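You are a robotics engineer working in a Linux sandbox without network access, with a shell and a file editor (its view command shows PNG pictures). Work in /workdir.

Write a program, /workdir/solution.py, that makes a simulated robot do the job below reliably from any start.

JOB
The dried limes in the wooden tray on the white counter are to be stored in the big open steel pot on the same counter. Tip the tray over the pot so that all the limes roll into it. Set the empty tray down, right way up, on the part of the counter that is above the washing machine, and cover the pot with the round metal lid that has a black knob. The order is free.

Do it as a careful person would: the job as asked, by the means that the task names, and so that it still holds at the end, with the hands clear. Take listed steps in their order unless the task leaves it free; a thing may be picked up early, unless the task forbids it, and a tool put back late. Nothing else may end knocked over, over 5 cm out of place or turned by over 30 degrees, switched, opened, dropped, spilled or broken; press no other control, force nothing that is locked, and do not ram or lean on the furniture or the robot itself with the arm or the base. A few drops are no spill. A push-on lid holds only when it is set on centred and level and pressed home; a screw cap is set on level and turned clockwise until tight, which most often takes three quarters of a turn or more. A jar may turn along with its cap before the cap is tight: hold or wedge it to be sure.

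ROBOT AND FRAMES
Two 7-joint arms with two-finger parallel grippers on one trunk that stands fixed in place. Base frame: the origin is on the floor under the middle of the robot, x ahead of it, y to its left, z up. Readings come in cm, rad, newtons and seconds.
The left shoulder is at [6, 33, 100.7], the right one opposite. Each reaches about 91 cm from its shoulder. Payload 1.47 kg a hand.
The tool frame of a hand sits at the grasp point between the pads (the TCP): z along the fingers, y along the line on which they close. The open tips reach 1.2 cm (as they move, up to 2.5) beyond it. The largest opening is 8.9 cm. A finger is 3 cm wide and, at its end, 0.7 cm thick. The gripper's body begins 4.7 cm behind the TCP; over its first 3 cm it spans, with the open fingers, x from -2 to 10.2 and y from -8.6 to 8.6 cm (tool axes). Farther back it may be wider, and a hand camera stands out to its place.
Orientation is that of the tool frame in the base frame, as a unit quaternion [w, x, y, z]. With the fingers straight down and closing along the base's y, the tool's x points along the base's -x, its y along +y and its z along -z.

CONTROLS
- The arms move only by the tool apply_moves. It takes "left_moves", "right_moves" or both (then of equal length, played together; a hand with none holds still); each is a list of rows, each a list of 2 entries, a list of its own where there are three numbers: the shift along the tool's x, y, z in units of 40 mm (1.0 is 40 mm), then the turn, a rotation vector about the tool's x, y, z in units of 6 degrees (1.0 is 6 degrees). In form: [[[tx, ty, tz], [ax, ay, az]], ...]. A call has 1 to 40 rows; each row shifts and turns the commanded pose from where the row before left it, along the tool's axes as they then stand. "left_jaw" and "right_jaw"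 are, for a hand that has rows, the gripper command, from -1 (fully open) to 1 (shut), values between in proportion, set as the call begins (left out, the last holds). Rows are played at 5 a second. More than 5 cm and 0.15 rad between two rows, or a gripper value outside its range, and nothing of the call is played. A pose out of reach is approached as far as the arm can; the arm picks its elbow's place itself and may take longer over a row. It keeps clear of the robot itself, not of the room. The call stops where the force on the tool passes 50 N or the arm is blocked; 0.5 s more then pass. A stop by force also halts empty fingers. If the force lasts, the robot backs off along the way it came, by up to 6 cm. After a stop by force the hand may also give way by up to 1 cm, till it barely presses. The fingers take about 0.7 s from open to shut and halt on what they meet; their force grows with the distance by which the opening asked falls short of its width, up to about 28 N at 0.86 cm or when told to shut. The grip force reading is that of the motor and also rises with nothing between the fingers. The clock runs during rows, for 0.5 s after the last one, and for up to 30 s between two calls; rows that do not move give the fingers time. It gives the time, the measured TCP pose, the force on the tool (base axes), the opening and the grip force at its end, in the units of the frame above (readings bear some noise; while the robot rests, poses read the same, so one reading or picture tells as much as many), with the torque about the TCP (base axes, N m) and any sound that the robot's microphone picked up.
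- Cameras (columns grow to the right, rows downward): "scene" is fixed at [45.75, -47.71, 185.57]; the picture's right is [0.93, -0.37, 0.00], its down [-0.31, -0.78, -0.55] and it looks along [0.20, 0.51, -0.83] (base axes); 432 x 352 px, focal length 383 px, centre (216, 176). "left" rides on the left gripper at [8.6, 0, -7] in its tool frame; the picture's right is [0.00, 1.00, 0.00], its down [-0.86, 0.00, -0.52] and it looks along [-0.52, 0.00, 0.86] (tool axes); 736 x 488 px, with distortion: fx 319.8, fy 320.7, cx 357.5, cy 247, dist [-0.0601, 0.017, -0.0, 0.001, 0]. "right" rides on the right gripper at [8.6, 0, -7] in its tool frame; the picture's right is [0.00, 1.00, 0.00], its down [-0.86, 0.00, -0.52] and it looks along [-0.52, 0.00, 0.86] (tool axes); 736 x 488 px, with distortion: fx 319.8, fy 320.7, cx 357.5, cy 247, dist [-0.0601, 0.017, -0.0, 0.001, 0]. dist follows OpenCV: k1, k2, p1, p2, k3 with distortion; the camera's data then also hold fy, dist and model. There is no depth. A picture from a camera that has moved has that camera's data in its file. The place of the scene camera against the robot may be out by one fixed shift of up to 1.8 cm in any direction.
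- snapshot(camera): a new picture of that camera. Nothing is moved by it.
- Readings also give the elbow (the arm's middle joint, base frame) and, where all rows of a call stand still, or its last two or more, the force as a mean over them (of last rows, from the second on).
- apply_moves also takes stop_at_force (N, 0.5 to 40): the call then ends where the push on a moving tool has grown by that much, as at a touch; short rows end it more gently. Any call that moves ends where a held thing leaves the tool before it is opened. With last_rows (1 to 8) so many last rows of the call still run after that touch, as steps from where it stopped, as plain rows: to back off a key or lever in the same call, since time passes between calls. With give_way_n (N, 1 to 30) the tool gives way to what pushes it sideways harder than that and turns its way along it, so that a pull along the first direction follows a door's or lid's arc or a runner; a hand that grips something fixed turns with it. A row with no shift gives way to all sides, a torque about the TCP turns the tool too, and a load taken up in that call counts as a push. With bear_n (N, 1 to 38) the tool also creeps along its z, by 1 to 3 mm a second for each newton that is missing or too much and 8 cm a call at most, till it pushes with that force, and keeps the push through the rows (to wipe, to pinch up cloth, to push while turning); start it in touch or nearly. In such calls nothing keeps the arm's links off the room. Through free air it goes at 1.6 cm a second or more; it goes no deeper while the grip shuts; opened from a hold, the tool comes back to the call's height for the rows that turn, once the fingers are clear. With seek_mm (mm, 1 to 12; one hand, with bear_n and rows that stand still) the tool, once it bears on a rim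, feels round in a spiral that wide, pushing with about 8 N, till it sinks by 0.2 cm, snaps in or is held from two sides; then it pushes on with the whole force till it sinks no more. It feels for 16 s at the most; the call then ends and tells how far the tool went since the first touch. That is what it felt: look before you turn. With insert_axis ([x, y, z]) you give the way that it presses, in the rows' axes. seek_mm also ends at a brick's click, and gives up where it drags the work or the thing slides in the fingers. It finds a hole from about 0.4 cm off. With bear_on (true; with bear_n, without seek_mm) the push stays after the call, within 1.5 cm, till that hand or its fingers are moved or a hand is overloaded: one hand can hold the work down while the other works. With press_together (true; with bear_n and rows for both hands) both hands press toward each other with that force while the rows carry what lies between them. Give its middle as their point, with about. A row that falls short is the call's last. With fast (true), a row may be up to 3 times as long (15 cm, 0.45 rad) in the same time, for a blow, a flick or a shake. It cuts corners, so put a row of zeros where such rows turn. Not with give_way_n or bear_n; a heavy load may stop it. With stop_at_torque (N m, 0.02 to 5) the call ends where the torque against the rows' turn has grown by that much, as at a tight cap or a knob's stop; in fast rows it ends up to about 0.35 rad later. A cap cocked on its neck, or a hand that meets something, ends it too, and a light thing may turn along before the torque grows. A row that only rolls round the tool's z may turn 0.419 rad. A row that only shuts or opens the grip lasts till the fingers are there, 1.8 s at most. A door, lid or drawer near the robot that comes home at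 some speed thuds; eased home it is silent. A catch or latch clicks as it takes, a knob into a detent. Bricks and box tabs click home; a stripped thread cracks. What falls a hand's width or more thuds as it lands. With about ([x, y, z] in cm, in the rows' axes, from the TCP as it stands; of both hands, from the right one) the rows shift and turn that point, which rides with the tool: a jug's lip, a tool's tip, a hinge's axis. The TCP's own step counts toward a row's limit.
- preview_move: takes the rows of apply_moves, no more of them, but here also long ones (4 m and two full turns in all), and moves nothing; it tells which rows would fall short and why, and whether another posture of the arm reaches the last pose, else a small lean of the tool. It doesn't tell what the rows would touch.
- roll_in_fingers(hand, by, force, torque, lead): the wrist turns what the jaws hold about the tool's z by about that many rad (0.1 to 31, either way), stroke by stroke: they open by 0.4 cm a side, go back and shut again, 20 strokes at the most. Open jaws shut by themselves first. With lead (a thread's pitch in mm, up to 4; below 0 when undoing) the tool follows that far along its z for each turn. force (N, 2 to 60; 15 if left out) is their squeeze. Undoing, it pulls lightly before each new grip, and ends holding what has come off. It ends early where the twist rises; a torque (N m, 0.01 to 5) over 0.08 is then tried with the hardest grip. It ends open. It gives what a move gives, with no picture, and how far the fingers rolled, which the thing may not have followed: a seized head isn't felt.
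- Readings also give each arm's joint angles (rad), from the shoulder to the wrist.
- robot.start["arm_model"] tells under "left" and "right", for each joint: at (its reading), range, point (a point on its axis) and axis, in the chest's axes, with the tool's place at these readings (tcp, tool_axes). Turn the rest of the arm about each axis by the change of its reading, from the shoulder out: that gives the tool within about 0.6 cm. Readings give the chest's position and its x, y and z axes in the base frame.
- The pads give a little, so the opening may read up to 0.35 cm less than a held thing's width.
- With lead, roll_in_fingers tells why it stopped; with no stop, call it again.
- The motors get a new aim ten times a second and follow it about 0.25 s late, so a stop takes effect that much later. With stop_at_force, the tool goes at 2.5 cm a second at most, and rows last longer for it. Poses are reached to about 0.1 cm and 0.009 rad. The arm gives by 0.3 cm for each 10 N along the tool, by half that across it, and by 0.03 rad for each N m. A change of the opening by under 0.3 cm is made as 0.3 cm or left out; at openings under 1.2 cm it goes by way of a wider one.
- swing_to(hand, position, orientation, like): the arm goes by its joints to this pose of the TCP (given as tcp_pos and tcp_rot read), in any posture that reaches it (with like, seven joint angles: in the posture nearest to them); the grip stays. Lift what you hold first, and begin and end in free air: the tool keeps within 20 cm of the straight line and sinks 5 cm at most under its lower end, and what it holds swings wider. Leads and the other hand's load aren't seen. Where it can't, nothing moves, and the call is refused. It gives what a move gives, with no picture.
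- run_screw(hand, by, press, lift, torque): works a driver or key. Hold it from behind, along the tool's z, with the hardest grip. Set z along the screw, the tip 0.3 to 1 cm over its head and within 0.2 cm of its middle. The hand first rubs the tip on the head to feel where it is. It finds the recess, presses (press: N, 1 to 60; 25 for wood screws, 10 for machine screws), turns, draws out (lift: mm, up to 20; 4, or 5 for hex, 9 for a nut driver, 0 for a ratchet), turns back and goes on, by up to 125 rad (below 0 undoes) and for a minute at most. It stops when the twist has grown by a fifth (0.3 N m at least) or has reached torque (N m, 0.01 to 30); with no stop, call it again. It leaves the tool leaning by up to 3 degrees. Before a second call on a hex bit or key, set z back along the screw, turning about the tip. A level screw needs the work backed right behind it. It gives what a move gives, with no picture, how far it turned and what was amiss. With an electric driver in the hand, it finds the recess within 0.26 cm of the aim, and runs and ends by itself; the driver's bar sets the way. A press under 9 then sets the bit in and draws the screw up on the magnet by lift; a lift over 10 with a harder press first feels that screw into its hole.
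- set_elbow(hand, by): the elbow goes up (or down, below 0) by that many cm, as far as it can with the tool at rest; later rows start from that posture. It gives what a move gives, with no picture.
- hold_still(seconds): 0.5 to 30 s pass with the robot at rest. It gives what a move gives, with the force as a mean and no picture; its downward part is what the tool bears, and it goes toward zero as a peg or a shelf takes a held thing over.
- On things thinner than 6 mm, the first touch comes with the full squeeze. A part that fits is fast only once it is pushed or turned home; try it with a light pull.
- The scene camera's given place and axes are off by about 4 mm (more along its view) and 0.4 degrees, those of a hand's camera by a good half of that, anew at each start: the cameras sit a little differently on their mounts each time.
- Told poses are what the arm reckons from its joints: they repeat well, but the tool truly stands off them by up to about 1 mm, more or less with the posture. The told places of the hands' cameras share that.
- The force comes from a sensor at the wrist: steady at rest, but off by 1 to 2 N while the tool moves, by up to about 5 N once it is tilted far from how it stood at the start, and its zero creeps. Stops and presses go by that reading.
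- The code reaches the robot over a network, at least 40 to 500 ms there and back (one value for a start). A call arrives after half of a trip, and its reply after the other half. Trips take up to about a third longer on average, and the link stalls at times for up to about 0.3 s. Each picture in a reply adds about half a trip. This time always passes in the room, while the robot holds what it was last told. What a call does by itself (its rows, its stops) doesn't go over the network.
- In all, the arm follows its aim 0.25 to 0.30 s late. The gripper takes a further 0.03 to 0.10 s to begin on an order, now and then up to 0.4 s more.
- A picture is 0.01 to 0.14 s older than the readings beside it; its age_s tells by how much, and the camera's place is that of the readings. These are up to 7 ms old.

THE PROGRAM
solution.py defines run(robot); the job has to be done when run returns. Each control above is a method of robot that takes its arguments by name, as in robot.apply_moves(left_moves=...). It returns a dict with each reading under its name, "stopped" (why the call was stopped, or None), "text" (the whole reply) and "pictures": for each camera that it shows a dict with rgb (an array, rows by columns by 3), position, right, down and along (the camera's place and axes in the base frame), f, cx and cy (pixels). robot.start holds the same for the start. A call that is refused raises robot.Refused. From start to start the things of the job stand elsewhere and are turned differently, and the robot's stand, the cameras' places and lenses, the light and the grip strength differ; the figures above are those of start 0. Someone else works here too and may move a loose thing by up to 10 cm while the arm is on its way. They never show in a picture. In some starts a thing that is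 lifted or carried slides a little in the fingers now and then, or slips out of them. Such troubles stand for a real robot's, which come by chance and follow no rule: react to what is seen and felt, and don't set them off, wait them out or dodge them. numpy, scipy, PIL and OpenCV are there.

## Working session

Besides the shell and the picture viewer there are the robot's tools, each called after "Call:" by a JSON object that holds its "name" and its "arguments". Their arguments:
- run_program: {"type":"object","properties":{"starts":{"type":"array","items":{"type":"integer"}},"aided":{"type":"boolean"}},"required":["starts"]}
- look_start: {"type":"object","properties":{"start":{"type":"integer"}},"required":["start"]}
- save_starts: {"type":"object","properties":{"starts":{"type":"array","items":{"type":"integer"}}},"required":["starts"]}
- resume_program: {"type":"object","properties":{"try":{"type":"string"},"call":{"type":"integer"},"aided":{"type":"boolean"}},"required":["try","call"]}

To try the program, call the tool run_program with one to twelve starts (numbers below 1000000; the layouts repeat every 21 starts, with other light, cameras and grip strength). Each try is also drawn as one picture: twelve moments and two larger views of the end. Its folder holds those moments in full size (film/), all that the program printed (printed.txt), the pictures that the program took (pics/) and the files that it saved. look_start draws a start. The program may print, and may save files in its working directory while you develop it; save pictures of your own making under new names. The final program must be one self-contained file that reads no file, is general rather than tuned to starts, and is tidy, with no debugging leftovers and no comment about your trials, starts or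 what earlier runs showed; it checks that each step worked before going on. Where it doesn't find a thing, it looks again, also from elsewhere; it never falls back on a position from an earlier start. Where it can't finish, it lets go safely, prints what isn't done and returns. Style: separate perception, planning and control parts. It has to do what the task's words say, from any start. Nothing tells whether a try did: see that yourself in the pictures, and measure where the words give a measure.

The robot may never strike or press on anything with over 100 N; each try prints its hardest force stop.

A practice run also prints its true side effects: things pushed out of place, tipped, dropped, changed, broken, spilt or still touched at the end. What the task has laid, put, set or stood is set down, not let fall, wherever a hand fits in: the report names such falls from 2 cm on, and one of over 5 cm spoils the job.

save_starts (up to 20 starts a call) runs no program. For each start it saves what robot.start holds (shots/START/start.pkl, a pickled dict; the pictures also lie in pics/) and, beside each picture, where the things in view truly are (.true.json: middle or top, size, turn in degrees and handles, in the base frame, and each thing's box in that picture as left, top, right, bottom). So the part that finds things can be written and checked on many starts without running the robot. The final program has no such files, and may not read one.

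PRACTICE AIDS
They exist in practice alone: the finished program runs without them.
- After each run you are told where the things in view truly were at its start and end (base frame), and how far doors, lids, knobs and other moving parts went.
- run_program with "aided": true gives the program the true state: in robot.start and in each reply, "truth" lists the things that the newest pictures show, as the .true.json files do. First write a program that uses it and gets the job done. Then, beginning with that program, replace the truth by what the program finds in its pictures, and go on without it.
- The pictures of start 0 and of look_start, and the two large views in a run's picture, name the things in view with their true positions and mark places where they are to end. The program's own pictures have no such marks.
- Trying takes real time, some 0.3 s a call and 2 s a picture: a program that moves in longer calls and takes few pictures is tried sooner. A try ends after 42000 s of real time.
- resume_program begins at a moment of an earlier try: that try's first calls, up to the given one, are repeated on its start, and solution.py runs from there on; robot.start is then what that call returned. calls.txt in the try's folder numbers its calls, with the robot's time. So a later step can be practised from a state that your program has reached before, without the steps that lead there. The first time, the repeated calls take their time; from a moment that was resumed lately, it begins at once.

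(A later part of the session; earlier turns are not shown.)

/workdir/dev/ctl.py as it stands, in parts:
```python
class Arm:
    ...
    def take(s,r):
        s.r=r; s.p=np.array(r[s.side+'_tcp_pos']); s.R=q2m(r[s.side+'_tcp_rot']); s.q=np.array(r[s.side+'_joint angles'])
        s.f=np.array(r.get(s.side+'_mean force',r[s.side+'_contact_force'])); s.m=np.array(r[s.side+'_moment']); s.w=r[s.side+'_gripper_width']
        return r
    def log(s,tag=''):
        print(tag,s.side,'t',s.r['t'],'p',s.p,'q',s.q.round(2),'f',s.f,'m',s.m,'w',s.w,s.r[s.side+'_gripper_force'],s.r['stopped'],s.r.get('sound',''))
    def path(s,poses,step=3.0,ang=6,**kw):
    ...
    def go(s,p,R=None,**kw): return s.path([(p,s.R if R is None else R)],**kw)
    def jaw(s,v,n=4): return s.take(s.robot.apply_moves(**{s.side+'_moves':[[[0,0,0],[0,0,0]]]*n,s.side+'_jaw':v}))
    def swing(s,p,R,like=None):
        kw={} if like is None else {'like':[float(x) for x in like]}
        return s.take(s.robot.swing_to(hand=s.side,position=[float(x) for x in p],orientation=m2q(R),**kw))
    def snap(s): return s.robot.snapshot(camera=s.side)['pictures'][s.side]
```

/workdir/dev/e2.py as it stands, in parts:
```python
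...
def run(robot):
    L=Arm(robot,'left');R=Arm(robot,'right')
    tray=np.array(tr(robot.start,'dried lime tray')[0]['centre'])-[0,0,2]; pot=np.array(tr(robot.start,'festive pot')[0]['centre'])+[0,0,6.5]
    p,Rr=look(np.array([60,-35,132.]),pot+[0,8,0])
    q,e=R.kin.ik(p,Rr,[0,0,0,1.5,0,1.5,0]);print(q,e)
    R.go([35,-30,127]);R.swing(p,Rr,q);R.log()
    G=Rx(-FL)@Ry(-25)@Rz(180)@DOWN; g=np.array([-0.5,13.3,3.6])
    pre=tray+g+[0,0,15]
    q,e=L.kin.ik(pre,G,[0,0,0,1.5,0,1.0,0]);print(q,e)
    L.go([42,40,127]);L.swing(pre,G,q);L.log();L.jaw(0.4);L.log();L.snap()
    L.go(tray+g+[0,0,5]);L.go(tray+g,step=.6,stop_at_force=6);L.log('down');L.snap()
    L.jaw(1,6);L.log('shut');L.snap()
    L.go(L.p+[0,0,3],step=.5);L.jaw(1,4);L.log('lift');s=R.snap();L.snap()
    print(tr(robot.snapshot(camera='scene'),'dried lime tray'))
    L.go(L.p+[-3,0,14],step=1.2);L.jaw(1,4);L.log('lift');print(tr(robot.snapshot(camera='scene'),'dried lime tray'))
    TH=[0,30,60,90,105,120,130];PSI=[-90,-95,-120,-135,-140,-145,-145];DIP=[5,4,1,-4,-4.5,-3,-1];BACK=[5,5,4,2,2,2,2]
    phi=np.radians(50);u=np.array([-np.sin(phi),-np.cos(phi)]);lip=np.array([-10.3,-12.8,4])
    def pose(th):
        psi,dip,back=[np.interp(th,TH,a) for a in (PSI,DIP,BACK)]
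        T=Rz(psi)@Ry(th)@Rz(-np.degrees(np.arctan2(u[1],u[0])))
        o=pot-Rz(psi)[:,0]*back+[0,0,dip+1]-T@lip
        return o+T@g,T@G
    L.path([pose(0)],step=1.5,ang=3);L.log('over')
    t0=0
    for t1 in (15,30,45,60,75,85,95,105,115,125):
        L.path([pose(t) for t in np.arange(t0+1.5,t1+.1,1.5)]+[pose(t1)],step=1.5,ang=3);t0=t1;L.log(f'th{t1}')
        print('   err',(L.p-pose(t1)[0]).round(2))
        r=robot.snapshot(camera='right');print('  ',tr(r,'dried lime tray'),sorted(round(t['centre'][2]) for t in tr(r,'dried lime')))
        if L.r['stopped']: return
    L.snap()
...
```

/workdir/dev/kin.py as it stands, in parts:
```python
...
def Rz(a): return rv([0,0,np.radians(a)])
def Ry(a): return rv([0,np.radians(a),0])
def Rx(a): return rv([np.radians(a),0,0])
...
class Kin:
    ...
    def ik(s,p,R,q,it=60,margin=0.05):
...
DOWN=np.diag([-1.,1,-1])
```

View /workdir/v/a.png

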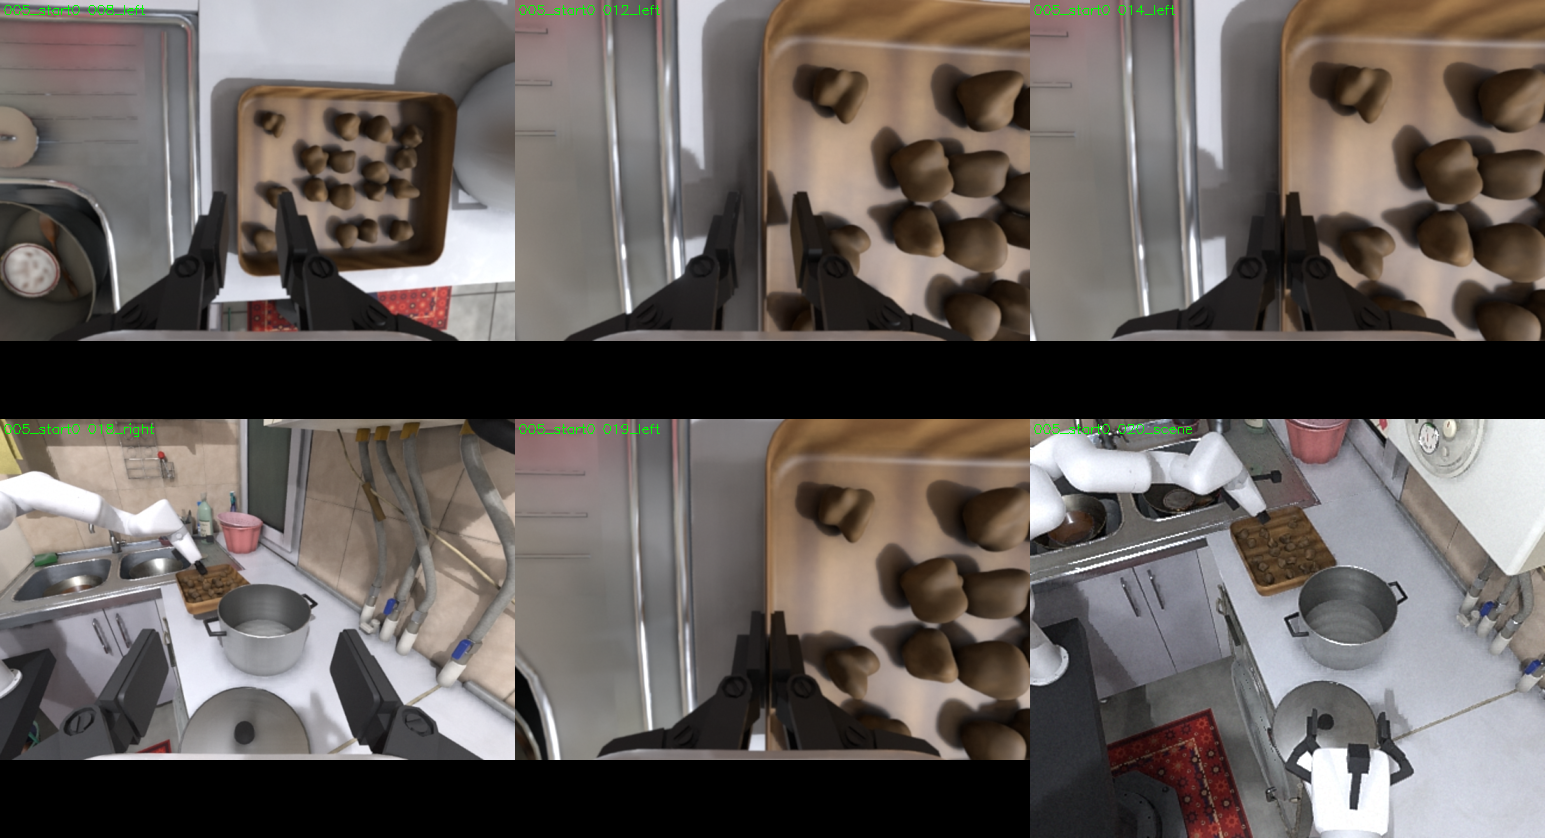

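```bash
cd /workdir && sed -n 1,30p runs/005_start0/calls.txt | tr '\n' ';'; cat > dev/e3.py <<'E'
def tr(r,name): return [t for t in r['truth'] if t['name']==name]
def run(robot):
    L=Arm(robot,'left')
    def show(tag):
        t=tr(L.r,'dried lime tray'); L.log(tag)
        if t: print('      ',(np.array(t[0]['centre'])-L.p).round(1),t[0]['yaw'],t[0]['tilt'])
    tray=np.array(tr(robot.start,'dried lime tray')[0]['centre'])-[0,0,2]
    G=Rx(-FL)@Ry(-25)@Rz(180)@DOWN; g=np.array([-0.5,13.25,3.5])
    pre=tray+g+[0,0,12]
    q,e=L.kin.ik(pre,G,[0,0,0,1.5,0,1.0,0])
    L.go([42,40,127]);L.swing(pre,G,q);L.jaw(0.4)
    tray=np.array(tr(robot.snapshot(camera='left'),'dried lime tray')[0]['centre'])-[0,0,2];print(tray)
    L.go(tray+g+[0,0,5]);L.go(tray+g,step=.6,stop_at_force=6);show('down')
    L.jaw(1,6);show('shut')
    for i in range(8):
        L.go(L.p+[0,0,2],step=.7);show('up')
        if L.w<0.1: print(L.r['text']);return
    for i in range(3):
        L.take(robot.hold_still(seconds=5));show('hold')
    L.go(L.p-[0,0,15.5],step=1);show('dn');L.jaw(0.4);L.go(L.p+[0,0,8])
FL=0
E
cat dev/kin.py dev/ctl.py dev/e3.py > solution.py
```

```text
1 2.3 s apply_moves;2 5.4 s swing_to;3 8.1 s apply_moves;4 12.2 s swing_to;5 14.2 s apply_moves;6 14.6 s snapshot;7 16.6 s apply_moves;8 19.4 s apply_moves;9 19.7 s snapshot;10 22.4 s apply_moves;11 22.7 s snapshot;12 24.9 s apply_moves;13 26.6 s apply_moves;14 26.9 s snapshot;15 27.5 s snapshot;16 28.0 s snapshot;17 31.1 s apply_moves;18 32.8 s apply_moves;19 33.2 s snapshot;20 37.6 s apply_moves;21 40.7 s apply_moves;22 41.0 s snapshot;23 44.3 s apply_moves;24 44.6 s snapshot;25 47.9 s apply_moves;26 48.2 s snapshot;27 51.5 s apply_moves;28 51.8 s snapshot;29 55.0 s apply_moves;30 55.4 s snapshot;
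```

Call:
{"name": "run_program", "arguments": {"starts": [0,1], "aided": true}}

```text
start 0: the program ran to its end; ended at 55 s after 21 calls; force stops 0; side effects: none; picture: runs/006_start0/film.png
truly, at the start (base frame, cm): dried lime tray middle [76.0, 33.0, 89.5], turned 0.0 degrees; festive pot middle [82.0, 5.0, 94.0], turned 0.0 degrees; dried lime middle [83.0, 41.8, 89.0], turned 179.0 degrees; dried lime middle [74.0, 41.3, 88.8], turned 74.0 degrees; dried lime middle [68.6, 43.0, 89.1], turned -167.0 degrees; dried lime middle [78.8, 36.8, 89.1], turned 144.0 degrees; dried lime middle [74.6, 36.4, 88.8], turned -17.0 degrees; dried lime middle [69.3, 38.9, 88.8], turned 133.0 degrees; dried lime middle [83.0, 32.5, 89.3], turned 171.0 degrees; dried lime middle [78.8, 33.3, 89.1], turned -108.0 degrees; dried lime middle [74.0, 33.1, 89.3], turned -174.0 degrees; dried lime middle [68.7, 32.1, 88.9], turned 157.0 degrees; dried lime middle [82.7, 28.2, 89.3], turned -6.0 degrees; dried lime middle [77.1, 28.4, 88.9], turned -91.0 degrees; dried lime middle [74.6, 28.4, 88.8], turned -140.0 degrees; dried lime middle [69.2, 29.2, 88.9], turned -179.0 degrees
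truly, at the end (base frame, cm): dried lime tray middle [76.0, 33.0, 89.5], turned 0.0 degrees; festive pot middle [82.0, 5.0, 94.0], turned 0.0 degrees; dried lime middle [83.0, 41.8, 89.0], turned 179.0 degrees; dried lime middle [74.0, 41.3, 88.8], turned 74.0 degrees; dried lime middle [68.6, 43.0, 89.1], turned -167.0 degrees; dried lime middle [78.8, 36.8, 89.1], turned 145.0 degrees; dried lime middle [74.5, 36.5, 88.8], turned -16.0 degrees; dried lime middle [69.5, 39.0, 88.8], turned 148.0 degrees; dried lime middle [83.1, 32.5, 89.3], turned 171.0 degrees; dried lime middle [78.8, 33.4, 89.1], turned -107.0 degrees; dried lime middle [73.9, 33.0, 89.3], turned -167.0 degrees; dried lime middle [69.3, 32.1, 88.9], turned 154.0 degrees; dried lime middle [82.8, 28.2, 89.3], turned -6.0 degrees; dried lime middle [77.2, 28.3, 88.9], turned -96.0 degrees; dried lime middle [74.6, 28.3, 88.8], turned -140.0 degrees; dried lime middle [69.3, 29.1, 88.9], turned -177.0 degrees
[76.  33.  87.5]
down left t 13.9 p [75.51 46.33 90.89] q [-0.14  0.59 -0.08  1.54  0.24  0.59 -0.37] f [-0.3  0.2  0.3] m [-0.02 -0.02  0.01] w 2.69 0.0 None 
       [  0.5 -13.3  -1.4] 0.0 0
shut left t 16.3 p [75.5  46.36 90.96] q [-0.14  0.59 -0.08  1.54  0.24  0.6  -0.37] f [-0.26 -0.03  0.49] m [-0.01 -0.25  0.01] w 0.27 25.6 None 
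       [  0.5 -13.4  -1.5] 0.0 0
up left t 17.9 p [75.49 46.41 92.9 ] q [-0.13  0.56 -0.09  1.53  0.22  0.62 -0.36] f [-0.2  0.5 -4.2] m [ 0.47 -0.05 -0.02] w 0.32 25.5 None 
       [  0.5 -13.4  -1.8] 0.0 1
up left t 19.4 p [75.48 46.29 94.91] q [-0.13  0.55 -0.09  1.5   0.21  0.68 -0.35] f [-0.1  0.5 -4.4] m [ 0.48 -0.01 -0.02] w 0.32 25.0 None 
       [  0.5 -13.4  -1.7] 0.0 1
up left t 21.0 p [75.48 46.34 96.87] q [-0.13  0.53 -0.1   1.47  0.2   0.73 -0.34] f [ 0.  -0.3 -4.1] m [0.57 0.   0.03] w 0.32 25.8 None 
       [  0.5 -13.3  -1.8] 0.0 1
up left t 22.5 p [75.52 46.39 98.98] q [-0.14  0.52 -0.1   1.43  0.2   0.78 -0.33] f [-0.3  0.2 -4. ] m [ 0.51 -0.04  0.  ] w 0.32 25.3 None 
       [  0.5 -13.4  -1.8] 0.0 1
up left t 24.1 p [ 75.46  46.33 100.87] q [-0.14  0.5  -0.1   1.39  0.19  0.83 -0.32] f [ 0.   0.  -3.8] m [0.52 0.02 0.01] w 0.32 25.3 None 
       [  0.5 -13.3  -1.8] 0.0 1
up left t 25.6 p [ 75.45  46.35 102.86] q [-0.14  0.5  -0.1   1.35  0.18  0.88 -0.31] f [-0.2  0.1 -3.9] m [ 0.52 -0.02  0.  ] w 0.32 25.1 None 
       [  0.5 -13.4  -1.8] 0.0 1
up left t 27.0 p [ 75.53  46.39 104.83] q [-0.14  0.5  -0.1   1.29  0.18  0.94 -0.3 ] f [ 0.1  0.1 -3.9] m [0.53 0.02 0.02] w 0.32 25.8 None 
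       [  0.5 -13.4  -1.7] 0.0 1
up left t 29.3 p [ 75.52  46.28 106.92] q [-0.14  0.5  -0.1   1.23  0.17  1.   -0.29] f [-0.1 -0.1 -3.6] m [0.54 0.02 0.02] w 0.32 25.5 None 
       [  0.5 -13.4  -1.7] 0.0 1
hold left t 35.1 p [ 75.52  46.29 106.91] q [-0.14  0.5  -0.1   1.23  0.17  1.   -0.29] f [-0.05  0.08 -3.8 ] m [0.52 0.01 0.01] w 0.32 25.5 None 
       [  0.5 -13.4  -1.8] 0.0 1
hold left t 40.9 p [ 75.52  46.29 106.92] q [-0.14  0.5  -0.1   1.23  0.17  1.   -0.29] f [-0.02  0.04 -3.84] m [0.52 0.01 0.01] w 0.32 25.5 None 
       [  0.5 -13.4  -1.8] 0.0 1
hold left t 46.8 p [ 75.51  46.29 106.91] q [-0.14  0.5  -0.1   1.23  0.17  1.   -0.29] f [ 0.02  0.04 -3.86] m [0.54 0.04 0.02] w 0.32 25.8 None 
       [  0.5 -13.4  -1.8] 0.0 1
dn left t 51.6 p [75.53 46.3  91.39] q [-0.15  0.58 -0.07  1.54  0.22  0.6  -0.36] f [-0.2 -0.1 -3.5] m [0.43 0.04 0.02] w 0.32 25.5 None 
       [  0.5 -13.4  -1.7] 0.0 1

start 1: the program ran to its end; ended at 49 s after 21 calls; force stops 0; side effects: none; picture: runs/006_start1/film.png
truly, at the start (base frame, cm): dried lime tray middle [71.0, 33.0, 89.5], turned 0.0 degrees; festive pot middle [77.0, 5.0, 94.0], turned 0.0 degrees; dried lime middle [78.0, 41.8, 89.0], turned 179.0 degrees; dried lime middle [69.0, 41.3, 88.8], turned 74.0 degrees; dried lime middle [63.6, 43.0, 89.1], turned -167.0 degrees; dried lime middle [73.8, 36.8, 89.1], turned 144.0 degrees; dried lime middle [69.6, 36.4, 88.8], turned -17.0 degrees; dried lime middle [64.3, 38.9, 88.8], turned 133.0 degrees; dried lime middle [78.0, 32.5, 89.3], turned 171.0 degrees; dried lime middle [73.8, 33.3, 89.1], turned -108.0 degrees; dried lime middle [69.0, 33.1, 89.3], turned -174.0 degrees; dried lime middle [63.7, 32.1, 88.9], turned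 157.0 degrees; dried lime middle [77.7, 28.2, 89.3], turned -6.0 degrees; dried lime middle [72.1, 28.4, 88.9], turned -91.0 degrees; dried lime middle [69.6, 28.4, 88.8], turned -140.0 degrees; dried lime middle [64.2, 29.2, 88.9], turned -179.0 degrees
truly, at the end (base frame, cm): dried lime tray middle [71.0, 33.0, 89.5], turned 0.0 degrees; festive pot middle [77.0, 5.0, 94.0], turned 0.0 degrees; dried lime middle [77.9, 41.9, 89.0], turned 180.0 degrees; dried lime middle [69.0, 41.3, 88.8], turned 75.0 degrees; dried lime middle [63.6, 43.0, 89.1], turned -167.0 degrees; dried lime middle [73.8, 36.9, 89.1], turned 145.0 degrees; dried lime middle [69.5, 36.5, 88.8], turned -16.0 degrees; dried lime middle [64.6, 38.8, 88.8], turned 143.0 degrees; dried lime middle [78.1, 32.6, 89.3], turned 171.0 degrees; dried lime middle [73.8, 33.4, 89.1], turned -107.0 degrees; dried lime middle [69.0, 33.1, 89.3], turned -170.0 degrees; dried lime middle [64.2, 32.1, 88.9], turned 154.0 degrees; dried lime middle [77.8, 28.2, 89.3], turned -5.0 degrees; dried lime middle [72.2, 28.4, 88.9], turned -95.0 degrees; dried lime middle [69.6, 28.4, 88.8], turned -140.0 degrees; dried lime middle [64.3, 29.1, 88.9], turned -177.0 degrees
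  87.5]
down left t 12.6 p [70.46 46.26 90.99] q [-0.16  0.43 -0.07  1.8   0.25  0.5  -0.41] f [-0.1  0.1  0.2] m [-0.02  0.01 -0.01] w 2.69 0.0 None 
       [  0.5 -13.3  -1.5] 0.0 0
shut left t 14.8 p [70.45 46.26 91.02] q [-0.16  0.43 -0.07  1.8   0.25  0.5  -0.41] f [-0.16  0.2   0.38] m [ 0.01 -0.25 -0.1 ] w 0.29 25.4 None 
       [  0.5 -13.4  -1.5] 0.0 0
up left t 16.2 p [70.43 46.27 92.99] q [-0.15  0.4  -0.08  1.78  0.23  0.54 -0.39] f [-0.3  0.  -3.7] m [ 0.5   0.01 -0.02] w 0.31 25.5 None 
       [  0.7 -13.3  -1.8] 0.0 1
up left t 17.5 p [70.47 46.3  94.94] q [-0.15  0.38 -0.08  1.75  0.22  0.6  -0.38] f [-0.1  0.1 -3.9] m [ 0.5   0.02 -0.02] w 0.31 25.8 None 
       [  0.6 -13.3  -1.7] 0.0 1
up left t 18.7 p [70.46 46.3  96.96] q [-0.14  0.36 -0.09  1.73  0.2   0.64 -0.36] f [-0.2  0.2 -4.1] m [ 0.48  0.   -0.03] w 0.31 25.5 None 
       [  0.6 -13.3  -1.8] 0.0 1
up left t 20.0 p [70.44 46.27 98.97] q [-0.14  0.34 -0.09  1.7   0.19  0.7  -0.35] f [-0.1  0.1 -4. ] m [ 0.51  0.04 -0.02] w 0.31 25.2 None 
       [  0.6 -13.4  -1.8] 0.0 1
up left t 21.2 p [ 70.39  46.34 100.92] q [-0.14  0.32 -0.1   1.66  0.18  0.74 -0.34] f [-0.3  0.2 -4.4] m [ 0.5  -0.02 -0.03] w 0.31 25.8 None 
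       [  0.6 -13.3  -1.7] 0.0 1
up left t 22.5 p [ 70.4   46.28 103.02] q [-0.14  0.31 -0.1   1.62  0.17  0.8  -0.33] f [-0.1  0.  -4.1] m [ 0.52  0.01 -0.01] w 0.31 25.0 None 
       [  0.6 -13.4  -1.8] 0.0 1
up left t 23.7 p [ 70.4   46.29 104.99] q [-0.14  0.3  -0.1   1.57  0.17  0.85 -0.32] f [-0.2  0.2 -4.3] m [ 0.5  -0.01 -0.02] w 0.31 25.4 None 
       [  0.6 -13.3  -1.8] 0.0 1
up left t 25.0 p [ 70.38  46.31 107.11] q [-0.15  0.3  -0.1   1.52  0.16  0.91 -0.31] f [-0.3  0.3 -4.2] m [ 0.48 -0.04 -0.03] w 0.31 25.3 None 
       [  0.6 -13.3  -1.8] 0.0 1
hold left t 30.6 p [ 70.41  46.28 107.04] q [-0.14  0.3  -0.1   1.52  0.16  0.91 -0.31] f [-0.21  0.28 -4.13] m [ 0.49  0.   -0.03] w 0.31 25.4 None 
       [  0.6 -13.4  -1.7] 0.0 1
hold left t 36.2 p [ 70.41  46.28 107.04] q [-0.14  0.3  -0.1   1.52  0.16  0.91 -0.31] f [-0.19  0.29 -4.18] m [ 0.49 -0.03 -0.03] w 0.31 25.3 None 
       [  0.6 -13.4  -1.7] 0.0 1
hold left t 41.9 p [ 70.41  46.28 107.04] q [-0.14  0.3  -0.1   1.52  0.16  0.91 -0.31] f [-0.19  0.23 -4.13] m [ 0.5   0.   -0.03] w 0.31 25.9 None 
       [  0.6 -13.4  -1.7] 0.0 1
dn left t 45.7 p [70.34 46.25 91.51] q [-0.16  0.42 -0.07  1.8   0.24  0.51 -0.4 ] f [-0.2  0.4 -3.5] m [ 0.42  0.01 -0.05] w 0.31 25.7 None 
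       [  0.7 -13.4  -1.8] 0.0 1
```

```bash
cd /workdir && for d in $(ls -d runs/* | tail -2); do echo $d; sed -E 's/q \[[^]]*\] //' $d/printed.txt | cut -c1-200; done
```

```text
runs/006_start0
[76.  33.  87.5]
down left t 13.9 p [75.51 46.33 90.89] f [-0.3  0.2  0.3] m [-0.02 -0.02  0.01] w 2.69 0.0 None 
       [  0.5 -13.3  -1.4] 0.0 0
shut left t 16.3 p [75.5  46.36 90.96] f [-0.26 -0.03  0.49] m [-0.01 -0.25  0.01] w 0.27 25.6 None 
       [  0.5 -13.4  -1.5] 0.0 0
up left t 17.9 p [75.49 46.41 92.9 ] f [-0.2  0.5 -4.2] m [ 0.47 -0.05 -0.02] w 0.32 25.5 None 
       [  0.5 -13.4  -1.8] 0.0 1
up left t 19.4 p [75.48 46.29 94.91] f [-0.1  0.5 -4.4] m [ 0.48 -0.01 -0.02] w 0.32 25.0 None 
       [  0.5 -13.4  -1.7] 0.0 1
up left t 21.0 p [75.48 46.34 96.87] f [ 0.  -0.3 -4.1] m [0.57 0.   0.03] w 0.32 25.8 None 
       [  0.5 -13.3  -1.8] 0.0 1
up left t 22.5 p [75.52 46.39 98.98] f [-0.3  0.2 -4. ] m [ 0.51 -0.04  0.  ] w 0.32 25.3 None 
       [  0.5 -13.4  -1.8] 0.0 1
up left t 24.1 p [ 75.46  46.33 100.87] f [ 0.   0.  -3.8] m [0.52 0.02 0.01] w 0.32 25.3 None 
       [  0.5 -13.3  -1.8] 0.0 1
up left t 25.6 p [ 75.45  46.35 102.86] f [-0.2  0.1 -3.9] m [ 0.52 -0.02  0.  ] w 0.32 25.1 None 
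       [  0.5 -13.4  -1.8] 0.0 1
up left t 27.0 p [ 75.53  46.39 104.83] f [ 0.1  0.1 -3.9] m [0.53 0.02 0.02] w 0.32 25.8 None 
       [  0.5 -13.4  -1.7] 0.0 1
up left t 29.3 p [ 75.52  46.28 106.92] f [-0.1 -0.1 -3.6] m [0.54 0.02 0.02] w 0.32 25.5 None 
       [  0.5 -13.4  -1.7] 0.0 1
hold left t 35.1 p [ 75.52  46.29 106.91] f [-0.05  0.08 -3.8 ] m [0.52 0.01 0.01] w 0.32 25.5 None 
       [  0.5 -13.4  -1.8] 0.0 1
hold left t 40.9 p [ 75.52  46.29 106.92] f [-0.02  0.04 -3.84] m [0.52 0.01 0.01] w 0.32 25.5 None 
       [  0.5 -13.4  -1.8] 0.0 1
hold left t 46.8 p [ 75.51  46.29 106.91] f [ 0.02  0.04 -3.86] m [0.54 0.04 0.02] w 0.32 25.8 None 
       [  0.5 -13.4  -1.8] 0.0 1
dn left t 51.6 p [75.53 46.3  91.39] f [-0.2 -0.1 -3.5] m [0.43 0.04 0.02] w 0.32 25.5 None 
       [  0.5 -13.4  -1.7] 0.0 1
runs/006_start1
[71.  33.  87.5]
down left t 12.6 p [70.46 46.26 90.99] f [-0.1  0.1  0.2] m [-0.02  0.01 -0.01] w 2.69 0.0 None 
       [  0.5 -13.3  -1.5] 0.0 0
shut left t 14.8 p [70.45 46.26 91.02] f [-0.16  0.2   0.38] m [ 0.01 -0.25 -0.1 ] w 0.29 25.4 None 
       [  0.5 -13.4  -1.5] 0.0 0
up left t 16.2 p [70.43 46.27 92.99] f [-0.3  0.  -3.7] m [ 0.5   0.01 -0.02] w 0.31 25.5 None 
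       [  0.7 -13.3  -1.8] 0.0 1
up left t 17.5 p [70.47 46.3  94.94] f [-0.1  0.1 -3.9] m [ 0.5   0.02 -0.02] w 0.31 25.8 None 
       [  0.6 -13.3  -1.7] 0.0 1
up left t 18.7 p [70.46 46.3  96.96] f [-0.2  0.2 -4.1] m [ 0.48  0.   -0.03] w 0.31 25.5 None 
       [  0.6 -13.3  -1.8] 0.0 1
up left t 20.0 p [70.44 46.27 98.97] f [-0.1  0.1 -4. ] m [ 0.51  0.04 -0.02] w 0.31 25.2 None 
       [  0.6 -13.4  -1.8] 0.0 1
up left t 21.2 p [ 70.39  46.34 100.92] f [-0.3  0.2 -4.4] m [ 0.5  -0.02 -0.03] w 0.31 25.8 None 
       [  0.6 -13.3  -1.7] 0.0 1
up left t 22.5 p [ 70.4   46.28 103.02] f [-0.1  0.  -4.1] m [ 0.52  0.01 -0.01] w 0.31 25.0 None 
       [  0.6 -13.4  -1.8] 0.0 1
up left t 23.7 p [ 70.4   46.29 104.99] f [-0.2  0.2 -4.3] m [ 0.5  -0.01 -0.02] w 0.31 25.4 None 
       [  0.6 -13.3  -1.8] 0.0 1
up left t 25.0 p [ 70.38  46.31 107.11] f [-0.3  0.3 -4.2] m [ 0.48 -0.04 -0.03] w 0.31 25.3 None 
       [  0.6 -13.3  -1.8] 0.0 1
hold left t 30.6 p [ 70.41  46.28 107.04] f [-0.21  0.28 -4.13] m [ 0.49  0.   -0.03] w 0.31 25.4 None 
       [  0.6 -13.4  -1.7] 0.0 1
hold left t 36.2 p [ 70.41  46.28 107.04] f [-0.19  0.29 -4.18] m [ 0.49 -0.03 -0.03] w 0.31 25.3 None 
       [  0.6 -13.4  -1.7] 0.0 1
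hold left t 41.9 p [ 70.41  46.28 107.04] f [-0.19  0.23 -4.13] m [ 0.5   0.   -0.03] w 0.31 25.9 None 
       [  0.6 -13.4  -1.7] 0.0 1
dn left t 45.7 p [70.34 46.25 91.51] f [-0.2  0.4 -3.5] m [ 0.42  0.01 -0.05] w 0.31 25.7 None 
       [  0.7 -13.4  -1.8] 0.0 1
```

```bash
cd /workdir && cat > dev/e4.py <<'E'
def tr(r,name): return [t for t in r['truth'] if t['name']==name]
def run(robot):
    L=Arm(robot,'left')
    L.take(robot.apply_moves(left_moves=[[[0,0,0],[0,0,0]]])) if 'left_tcp_pos' not in robot.start else None
    def show(tag):
        t=tr(L.r,'dried lime tray'); print(tag,L.r['t'],L.p,L.f,L.m,L.w,L.r['stopped'],(np.array(t[0]['centre'])-L.p).round(1),t[0]['yaw'],t[0]['tilt'])
    show('0')
    L.go(L.p+[-3,0,14],step=1.2);show('up');print(L.r['text'][:300] if L.r['stopped'] else '')
    if L.w<0.1: return
    for s in (1,2,3):
        L.go(L.p+[-10,0,0],step=s);show('a')
        L.go(L.p+[10,0,0],step=s);show('b')
        L.go(L.p+[0,0,-8],step=s);show('c')
        L.go(L.p+[0,0,8],step=s);show('d')
        if L.w<0.1: return
E
cat dev/kin.py dev/ctl.py dev/e4.py > solution.py; grep -n "" runs/006_start0/calls.txt | sed -n 6,10p
```

```text
6:6 13.9 s apply_moves
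7:7 16.3 s apply_moves
8:8 17.9 s apply_moves
9:9 19.4 s apply_moves
10:10 21.0 s apply_moves
```

Call:
{"name": "resume_program", "arguments": {"try": "runs/005_start0", "call": 13, "aided": true}}

```text
start 0: the program ran to its end; ended at 30 s after 1 calls; force stops 0; side effects: dried lime tray was dropped, not set down; picture: runs/007_start0/film.png
truly, at the start (base frame, cm): dried lime tray middle [76.0, 33.0, 89.5], turned 0.0 degrees; festive pot middle [82.0, 5.0, 94.0], turned 0.0 degrees; dried lime middle [83.0, 41.8, 89.0], turned 179.0 degrees; dried lime middle [74.0, 41.3, 88.8], turned 74.0 degrees; dried lime middle [68.6, 43.0, 89.1], turned -167.0 degrees; dried lime middle [78.8, 36.8, 89.1], turned 144.0 degrees; dried lime middle [74.6, 36.4, 88.8], turned -17.0 degrees; dried lime middle [69.3, 38.9, 88.8], turned 133.0 degrees; dried lime middle [83.0, 32.5, 89.3], turned 171.0 degrees; dried lime middle [78.8, 33.3, 89.1], turned -108.0 degrees; dried lime middle [74.0, 33.1, 89.3], turned -174.0 degrees; dried lime middle [68.7, 32.1, 88.9], turned 157.0 degrees; dried lime middle [82.7, 28.2, 89.3], turned -6.0 degrees; dried lime middle [77.1, 28.4, 88.9], turned -91.0 degrees; dried lime middle [74.6, 28.4, 88.8], turned -140.0 degrees; dried lime middle [69.2, 29.2, 88.9], turned -179.0 degrees
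truly, at the end (base frame, cm): dried lime tray middle [73.5, 36.4, 89.5], turned 0.0 degrees; festive pot middle [82.0, 5.0, 94.0], turned 0.0 degrees; dried lime middle [81.9, 33.2, 89.2], turned 10.0 degrees; dried lime middle [70.7, 43.4, 89.1], turned 123.0 degrees; dried lime middle [67.8, 35.8, 89.1], turned 171.0 degrees; dried lime middle [72.4, 33.0, 89.1], turned 33.0 degrees; dried lime middle [68.6, 33.3, 89.1], turned 153.0 degrees; dried lime middle [65.9, 33.0, 89.2], turned -134.0 degrees; dried lime middle [80.0, 30.0, 89.0], turned -148.0 degrees; dried lime middle [75.6, 31.1, 89.0], turned 109.0 degrees; dried lime middle [70.5, 29.9, 88.9], turned 160.0 degrees; dried lime middle [66.8, 30.1, 89.4], turned -122.0 degrees; dried lime middle [82.3, 26.4, 88.9], turned 21.0 degrees; dried lime middle [75.0, 27.5, 89.3], turned -15.0 degrees; dried lime middle [72.6, 27.8, 88.9], turned -118.0 degrees; dried lime middle [67.2, 27.4, 89.3], turned -167.0 degrees
0 26.6 [75.51 46.27 94.19] [-0.05  0.17 -3.95] [0.5  0.01 0.  ] 0.32 None [  0.6 -13.5  -0.8] 0.0 4
up 29.7 [ 72.66  46.3  107.04] [-0.1  0.1 -0.2] [-0.01 -0.04  0.01] 0.0 stopped in row 12 (left hand): the held thing left the tool; the commanded pose is now the measured one [  0.8  -9.9 -17.5] 0.0 0
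t: 29.7
left_tcp_pos: [72.66, 46.3, 107.04]
left_tcp_rot: [0.043, 0.975, 0.01, 0.216]
left_contact_force: [-0.1, 0.1, -0.2]
left_moment: [-0.01, -0.04, 0.01]
left_gripper_width: 0.0
left_gripper_force: 23.1
left_joint angles: [-0.157, 0.4, -0.122, 1.37, 0.281, 0.984, -0.349]
left_elbow: [21.9, 36.21
```

```bash
cd /workdir && cat > dev/e5.py <<'E'
def tr(r,name): return [t for t in r['truth'] if t['name']==name]
def run(robot):
    L=Arm(robot,'left')
    def show(tag):
        t=tr(L.r,'dried lime tray'); print(tag,L.r['t'],L.p,L.f,L.m,L.w,L.r['left_gripper_force'],L.r['stopped'],(np.array(t[0]['centre'])-L.p).round(1),t[0]['yaw'],t[0]['tilt'])
    show('0')
    for i in range(12):
        L.go(L.p+np.array([-3,0,14])/10,step=1.5);show('up')
        if L.w<0.1: return
E
cat dev/kin.py dev/ctl.py dev/e5.py > solution.py
```

```text
(no output)
```

Call:
{"name": "resume_program", "arguments": {"try": "runs/005_start0", "call": 13, "aided": true}}

```text
start 0: the program ran to its end; ended at 36 s after 7 calls; force stops 0; side effects: dried lime tray was dropped, not set down; picture: runs/008_start0/film.png
truly, at the start (base frame, cm): dried lime tray middle [76.0, 33.0, 89.5], turned 0.0 degrees; festive pot middle [82.0, 5.0, 94.0], turned 0.0 degrees; dried lime middle [83.0, 41.8, 89.0], turned 179.0 degrees; dried lime middle [74.0, 41.3, 88.8], turned 74.0 degrees; dried lime middle [68.6, 43.0, 89.1], turned -167.0 degrees; dried lime middle [78.8, 36.8, 89.1], turned 144.0 degrees; dried lime middle [74.6, 36.4, 88.8], turned -17.0 degrees; dried lime middle [69.3, 38.9, 88.8], turned 133.0 degrees; dried lime middle [83.0, 32.5, 89.3], turned 171.0 degrees; dried lime middle [78.8, 33.3, 89.1], turned -108.0 degrees; dried lime middle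 [74.0, 33.1, 89.3], turned -174.0 degrees; dried lime middle [68.7, 32.1, 88.9], turned 157.0 degrees; dried lime middle [82.7, 28.2, 89.3], turned -6.0 degrees; dried lime middle [77.1, 28.4, 88.9], turned -91.0 degrees; dried lime middle [74.6, 28.4, 88.8], turned -140.0 degrees; dried lime middle [69.2, 29.2, 88.9], turned -179.0 degrees
truly, at the end (base frame, cm): dried lime tray middle [73.8, 35.8, 89.5], turned -1.0 degrees; festive pot middle [82.0, 5.0, 94.0], turned 0.0 degrees; dried lime middle [81.0, 38.9, 89.0], turned -179.0 degrees; dried lime middle [68.0, 38.0, 89.3], turned -88.0 degrees; dried lime middle [66.7, 40.6, 89.2], turned -148.0 degrees; dried lime middle [77.1, 36.4, 89.3], turned 156.0 degrees; dried lime middle [73.1, 32.5, 89.3], turned 24.0 degrees; dried lime middle [64.9, 36.5, 89.3], turned 179.0 degrees; dried lime middle [78.3, 29.4, 89.2], turned -97.0 degrees; dried lime middle [74.8, 29.7, 88.9], turned 124.0 degrees; dried lime middle [70.4, 28.6, 88.9], turned 139.0 degrees; dried lime middle [66.8, 29.4, 89.1], turned -149.0 degrees; dried lime middle [82.3, 28.6, 89.5], turned -71.0 degrees; dried lime middle [74.1, 27.1, 89.1], turned -69.0 degrees; dried lime middle [70.2, 25.7, 89.1], turned -48.0 degrees; dried lime middle [67.7, 26.7, 89.4], turned -160.0 degrees
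0 26.6 [75.51 46.27 94.19] [-0.05  0.17 -3.95] [0.5  0.01 0.  ] 0.32 25.4 None [  0.6 -13.5  -0.8] 0.0 4
up 27.8 [75.17 46.24 95.57] [-0.2  0.2 -3.7] [ 0.5  -0.01  0.01] 0.32 25.4 None [  0.6 -13.4  -0.8] 0.0 4
up 29.1 [74.87 46.28 96.92] [ 0.2  0.  -3.5] [0.54 0.07 0.01] 0.32 25.3 None [  0.5 -13.5  -0.8] 0.0 4
up 30.9 [74.6  46.18 98.43] [-0.1  0.  -3.7] [0.54 0.02 0.01] 0.32 25.2 None [  0.6 -13.5  -0.8] 0.0 4
up 32.0 [74.27 46.24 99.73] [ 0.1 -0.1 -4.2] [0.58 0.03 0.03] 0.32 25.6 None [  0.6 -13.4  -0.8] 0.0 4
up 33.2 [ 74.01  46.26 101.25] [-0.4 -0.2 -3.8] [ 0.57 -0.05  0.03] 0.32 25.3 None [  0.6 -13.5  -0.8] 0.0 4
up 34.2 [ 73.64  46.26 102.61] [ 0.   0.1 -4.3] [0.54 0.   0.01] 0.32 25.6 None [  0.6 -13.5  -0.8] 0.0 4
up 35.6 [ 73.37  46.17 104.  ] [ 0.1 -0.1  0.2] [0.02 0.03 0.02] 0.0 22.7 stopped in row 1 (left hand): the held thing left the tool; the commanded pose is now the measured one [  0.4 -10.4 -14.5] -1.0 0
```

```bash
cd /workdir && cat dev/kin.py dev/ctl.py dev/e4.py > solution.py
```

```text
(no output)
```

Call:
{"name": "resume_program", "arguments": {"try": "runs/006_start0", "call": 8, "aided": true}}

```text
start 0: the program ran to its end; ended at 49 s after 13 calls; force stops 0; side effects: dried lime tray is still touched; picture: runs/009_start0/film.png
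truly, at the start (base frame, cm): dried lime tray middle [76.0, 33.0, 89.5], turned 0.0 degrees; festive pot middle [82.0, 5.0, 94.0], turned 0.0 degrees; dried lime middle [83.0, 41.8, 89.0], turned 179.0 degrees; dried lime middle [74.0, 41.3, 88.8], turned 74.0 degrees; dried lime middle [68.6, 43.0, 89.1], turned -167.0 degrees; dried lime middle [78.8, 36.8, 89.1], turned 144.0 degrees; dried lime middle [74.6, 36.4, 88.8], turned -17.0 degrees; dried lime middle [69.3, 38.9, 88.8], turned 133.0 degrees; dried lime middle [83.0, 32.5, 89.3], turned 171.0 degrees; dried lime middle [78.8, 33.3, 89.1], turned -108.0 degrees; dried lime middle [74.0, 33.1, 89.3], turned -174.0 degrees; dried lime middle [68.7, 32.1, 88.9], turned 157.0 degrees; dried lime middle [82.7, 28.2, 89.3], turned -6.0 degrees; dried lime middle [77.1, 28.4, 88.9], turned -91.0 degrees; dried lime middle [74.6, 28.4, 88.8], turned -140.0 degrees; dried lime middle [69.2, 29.2, 88.9], turned -179.0 degrees
truly, at the end (base frame, cm): dried lime tray middle [73.2, 33.2, 104.6], turned 1.0 degrees; festive pot middle [82.0, 5.0, 94.0], turned 0.0 degrees; dried lime middle [79.9, 41.9, 104.5], turned -179.0 degrees; dried lime middle [71.0, 41.3, 104.3], turned 75.0 degrees; dried lime middle [65.8, 43.1, 104.4], turned -167.0 degrees; dried lime middle [75.9, 37.0, 104.5], turned 151.0 degrees; dried lime middle [71.3, 36.8, 104.1], turned -17.0 degrees; dried lime middle [65.8, 39.0, 104.1], turned 149.0 degrees; dried lime middle [80.2, 32.8, 104.5], turned 171.0 degrees; dried lime middle [76.0, 33.2, 104.3], turned -102.0 degrees; dried lime middle [70.6, 33.0, 104.5], turned -155.0 degrees; dried lime middle [66.4, 32.2, 104.0], turned 157.0 degrees; dried lime middle [80.0, 28.4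, 104.4], turned -4.0 degrees; dried lime middle [74.7, 28.3, 104.0], turned -102.0 degrees; dried lime middle [71.6, 28.4, 103.9], turned -138.0 degrees; dried lime middle [66.4, 29.0, 103.9], turned -174.0 degrees
0 17.9 [75.49 46.38 92.9 ] [-0.2  0.5 -4.2] [ 0.47 -0.05 -0.02] 0.32 None [  0.5 -13.4  -1.8] 0.0 1
up 21.2 [ 72.49  46.51 106.94] [ 0.2  0.1 -4.1] [0.54 0.03 0.01] 0.32 None [  0.5 -13.3  -1.7] 0.0 1

a 24.2 [ 62.56  46.46 106.98] [-0.2  0.  -3.7] [0.52 0.   0.01] 0.32 None [  0.5 -13.4  -1.8] 0.0 1
b 27.2 [ 72.58  46.43 107.05] [ 0.   0.2 -4. ] [0.52 0.01 0.01] 0.32 None [  0.5 -13.3  -1.8] 0.0 1
c 29.6 [72.59 46.45 99.  ] [-0.2  0.4 -3.8] [ 0.48  0.   -0.02] 0.32 None [  0.5 -13.4  -1.8] 0.0 1
d 32.1 [ 72.61  46.5  107.08] [ 0.1  0.1 -3.8] [0.51 0.01 0.02] 0.32 None [  0.5 -13.4  -1.8] 0.0 1
a 34.8 [ 62.54  46.39 107.  ] [ 0.   0.1 -3.9] [0.52 0.03 0.01] 0.32 None [  0.6 -13.4  -1.7] 0.0 1
b 37.4 [ 72.56  46.42 107.05] [-0.2  0.1 -4.2] [ 0.52 -0.03  0.01] 0.32 None [  0.5 -13.3  -2.5] 0.0 2
c 39.1 [72.56 46.42 99.09] [ 0.2  0.  -3.7] [0.51 0.06 0.02] 0.32 None [  0.5 -13.3  -2.6] 0.0 2
d 40.9 [ 72.57  46.51 107.04] [ 0.  -0.3 -3.9] [0.58 0.01 0.04] 0.36 None [  0.6 -13.3  -2.5] 1.0 2
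a 43.3 [ 62.63  46.49 107.08] [ 0.   0.1 -3.9] [0.53 0.02 0.02] 0.36 None [  0.6 -13.4  -2.5] 1.0 2
b 45.8 [ 72.62  46.52 107.07] [ 0.  -0.1 -4.2] [0.54 0.   0.02] 0.36 None [  0.6 -13.3  -2.6] 1.0 2
c 47.4 [72.56 46.48 99.1 ] [ 0.  -0.4 -3.9] [0.6  0.01 0.04] 0.36 None [  0.6 -13.3  -2.6] 1.0 2
d 48.9 [ 72.5   46.61 106.87] [ 0.2  0.2 -4.6] [0.55 0.03 0.02] 0.32 None [  0.6 -13.3  -2.6] 1.0 1
```

```bash
cd /workdir && python3 - <<'E'
s=open('dev/e2.py').read()
s=s.replace('FL=5','FL=0').replace('[-0.5,13.3,3.6]','[-0.5,13.25,3.3]')
s=s.replace("""print('   err',(L.p-pose(t1)[0]).round(2))
        r=robot.snapshot(camera='right');print('  ',tr(r,'dried lime tray'),sorted(round(t['centre'][2]) for t in tr(r,'dried lime')))""","""r=robot.snapshot(camera='right');print('  ',[(t['centre'],t['tilt']) for t in tr(r,'dried lime tray')],sorted(round(t['centre'][2]) for t in tr(r,'dried lime')))""")
s=s.replace("L.go(L.p+[-3,0,14],step=1.2)","L.go(L.p+[0,0,12],step=1.2)")
open('dev/e2.py','w').write(s)
s=open('dev/ctl.py').read()
s=s.replace("print(tag,s.side,'t',s.r['t'],'p',s.p,'q',s.q.round(2),","print(tag,s.r['t'],s.p.round(1),")
open('dev/ctl.py','w').write(s)
E
cat dev/kin.py dev/ctl.py dev/e2.py > solution.py
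```

```text
(no output)
```

Call:
{"name": "run_program", "arguments": {"starts": [0], "aided": true}}

```text
start 0: the program ran to its end; ended at 69 s after 41 calls; force stops 0; side effects: dried lime tray was dropped, not set down; picture: runs/010_start0/film.png
truly, at the start (base frame, cm): dried lime tray middle [76.0, 33.0, 89.5], turned 0.0 degrees; festive pot middle [82.0, 5.0, 94.0], turned 0.0 degrees; dried lime middle [83.0, 41.8, 89.0], turned 179.0 degrees; dried lime middle [74.0, 41.3, 88.8], turned 74.0 degrees; dried lime middle [68.6, 43.0, 89.1], turned -167.0 degrees; dried lime middle [78.8, 36.8, 89.1], turned 144.0 degrees; dried lime middle [74.6, 36.4, 88.8], turned -17.0 degrees; dried lime middle [69.3, 38.9, 88.8], turned 133.0 degrees; dried lime middle [83.0, 32.5, 89.3], turned 171.0 degrees; dried lime middle [78.8, 33.3, 89.1], turned -108.0 degrees; dried lime middle [74.0, 33.1, 89.3], turned -174.0 degrees; dried lime middle [68.7, 32.1, 88.9], turned 157.0 degrees; dried lime middle [82.7, 28.2, 89.3], turned -6.0 degrees; dried lime middle [77.1, 28.4, 88.9], turned -91.0 degrees; dried lime middle [74.6, 28.4, 88.8], turned -140.0 degrees; dried lime middle [69.2, 29.2, 88.9], turned -179.0 degrees
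truly, at the end (base frame, cm): dried lime tray middle [76.0, 34.1, 89.5], turned 0.0 degrees; festive pot middle [82.0, 5.0, 94.0], turned 0.0 degrees; dried lime middle [83.0, 43.0, 89.0], turned 174.0 degrees; dried lime middle [72.4, 45.2, 89.1], turned 43.0 degrees; dried lime middle [68.5, 44.7, 89.1], turned 179.0 degrees; dried lime middle [78.1, 41.9, 89.1], turned -129.0 degrees; dried lime middle [75.4, 40.1, 89.3], turned -54.0 degrees; dried lime middle [69.6, 40.3, 88.8], turned 147.0 degrees; dried lime middle [83.1, 33.0, 89.3], turned 169.0 degrees; dried lime middle [78.6, 34.2, 89.1], turned -101.0 degrees; dried lime middle [74.0, 30.8, 89.3], turned 173.0 degrees; dried lime middle [69.2, 32.9, 88.9], turned 140.0 degrees; dried lime middle [82.7, 28.0, 89.3], turned -9.0 degrees; dried lime middle [77.3, 28.2, 88.9], turned -92.0 degrees; dried lime middle [74.6, 28.3, 88.8], turned -144.0 degrees; dried lime middle [69.3, 29.0, 88.9], turned -176.0 degrees
5.8] f [-0.13 -0.03 -0.02] m [ 0.   -0.02  0.01] w 2.69 0.0 None 
down 19.6 [75.5 46.3 90.8] f [-0.3  0.1  0.2] m [ 0.01 -0.03  0.02] w 2.69 0.0 None 
shut 22.6 [75.5 46.3 90.8] f [-0.18  0.01  0.4 ] m [ 0.   -0.3  -0.01] w 0.27 25.8 None 
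lift 26.8 [75.5 46.3 93.8] f [-0.11  0.1  -3.91] m [0.5 0.  0. ] w 0.32 25.0 None 
[{'name': 'dried lime tray', 'centre': [76.1, 33.0, 92.2], 'size': [22.0, 27.0, 4.0], 'yaw': 0.0, 'tilt': 1, 'foot_top_z': [89.9, 94.5]}]
lift 31.9 [ 75.5  46.3 101.1] f [-0.02  0.04 -0.1 ] m [ 0.   -0.01  0.01] w 0.0 22.0 None 
[{'name': 'dried lime tray', 'centre': [76.0, 34.1, 89.5], 'size': [22.0, 27.0, 4.0], 'yaw': 0.0, 'tilt': 0, 'foot_top_z': [87.5, 91.5]}]
over 36.7 [ 68.3  34.2 105.7] f [ 0.2  0.1 -0.1] m [0.01 0.02 0.01] w 0.0 22.7 None 
th15 39.8 [ 69.7  34.1 111.7] f [ 0.1  0.  -0.2] m [ 0.02  0.   -0.02] w 0.0 22.9 None 
   [([76.0, 34.1, 89.5], 0)] [89, 89, 89, 89, 89, 89, 89, 89, 89, 89, 89, 89, 89, 89]
th30 43.4 [ 70.7  32.4 117. ] f [-0.1 -0.1 -0.1] m [ 0.03 -0.01 -0.04] w 0.0 22.4 None 
   [([76.0, 34.1, 89.5], 0)] [89, 89, 89, 89, 89, 89, 89, 89, 89, 89, 89, 89, 89, 89]
th45 46.9 [ 75.6  30.2 120.6] f [0.  0.2 0. ] m [-0.01 -0.01 -0.07] w 0.0 22.9 None 
   [([76.0, 34.1, 89.5], 0)] [89, 89, 89, 89, 89, 89, 89, 89, 89, 89, 89, 89, 89, 89]
th60 50.5 [ 78.5  26.3 123.1] f [ 0.   0.2 -0.5] m [ 0.04 -0.06 -0.08] w 0.0 22.7 None 
   [([76.0, 34.1, 89.5], 0)] [89, 89, 89, 89, 89, 89, 89, 89, 89, 89, 89, 89, 89, 89]
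th75 54.1 [ 77.3  21.2 123.3] f [0.  0.4 0.3] m [-0.04  0.02 -0.12] w 0.0 22.1 None 
   [([76.0, 34.1, 89.5], 0)] [89, 89, 89, 89, 89, 89, 89, 89, 89, 89, 89, 89, 89, 89]
th85 56.9 [ 75.3  18.  122.5] f [-0.1  0.3 -0.3] m [ 0.01 -0.04 -0.13] w 0.0 22.7 None 
   [([76.0, 34.1, 89.5], 0)] [89, 89, 89, 89, 89, 89, 89, 89, 89, 89, 89, 89, 89, 89]
th95 59.7 [ 73.1  15.4 121.5] f [0.1 0.4 0. ] m [ 0.   -0.04 -0.15] w 0.0 22.4 None 
   [([76.0, 34.1, 89.5], 0)] [89, 89, 89, 89, 89, 89, 89, 89, 89, 89, 89, 89, 89, 89]
th105 62.6 [ 70.4  13.1 120.6] f [0.1 0.2 0. ] m [-0.01 -0.04 -0.13] w 0.0 22.2 None 
   [([76.0, 34.1, 89.5], 0)] [89, 89, 89, 89, 89, 89, 89, 89, 89, 89, 89, 89, 89, 89]
th115 65.4 [ 67.8  11.4 120.2] f [0.1 0.4 0.4] m [-0.01  0.   -0.16] w 0.0 22.9 None 
   [([76.0, 34.1, 89.5], 0)] [89, 89, 89, 89, 89, 89, 89, 89, 89, 89, 89, 89, 89, 89]
th125 68.2 [ 64.9   9.8 119.9] f [0.  0.6 0.1] m [ 0.02 -0.02 -0.2 ] w 0.0 22.8 None 
   [([76.0, 34.1, 89.5], 0)] [89, 89, 89, 89, 89, 89, 89, 89, 89, 89, 89, 89, 89, 89]
```

```bash
cd /workdir && python3 - <<'E'
s=open('dev/e2.py').read()
s=s.replace("    TH=[0","    if L.w<0.1: return\n    TH=[0")
s=s.replace("L.log('over')","L.log('over')\n    if L.w<0.1: return")
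s=s.replace("L.log();L.jaw(0.4);L.log();L.snap()","L.jaw(0.4)\n    tray=np.array(tr(robot.snapshot(camera='left'),'dried lime tray')[0]['centre'])-[0,0,2];print(tray)")
open('dev/e2.py','w').write(s)
E
cat dev/kin.py dev/ctl.py dev/e2.py > solution.py
```

```text
(no output)
```

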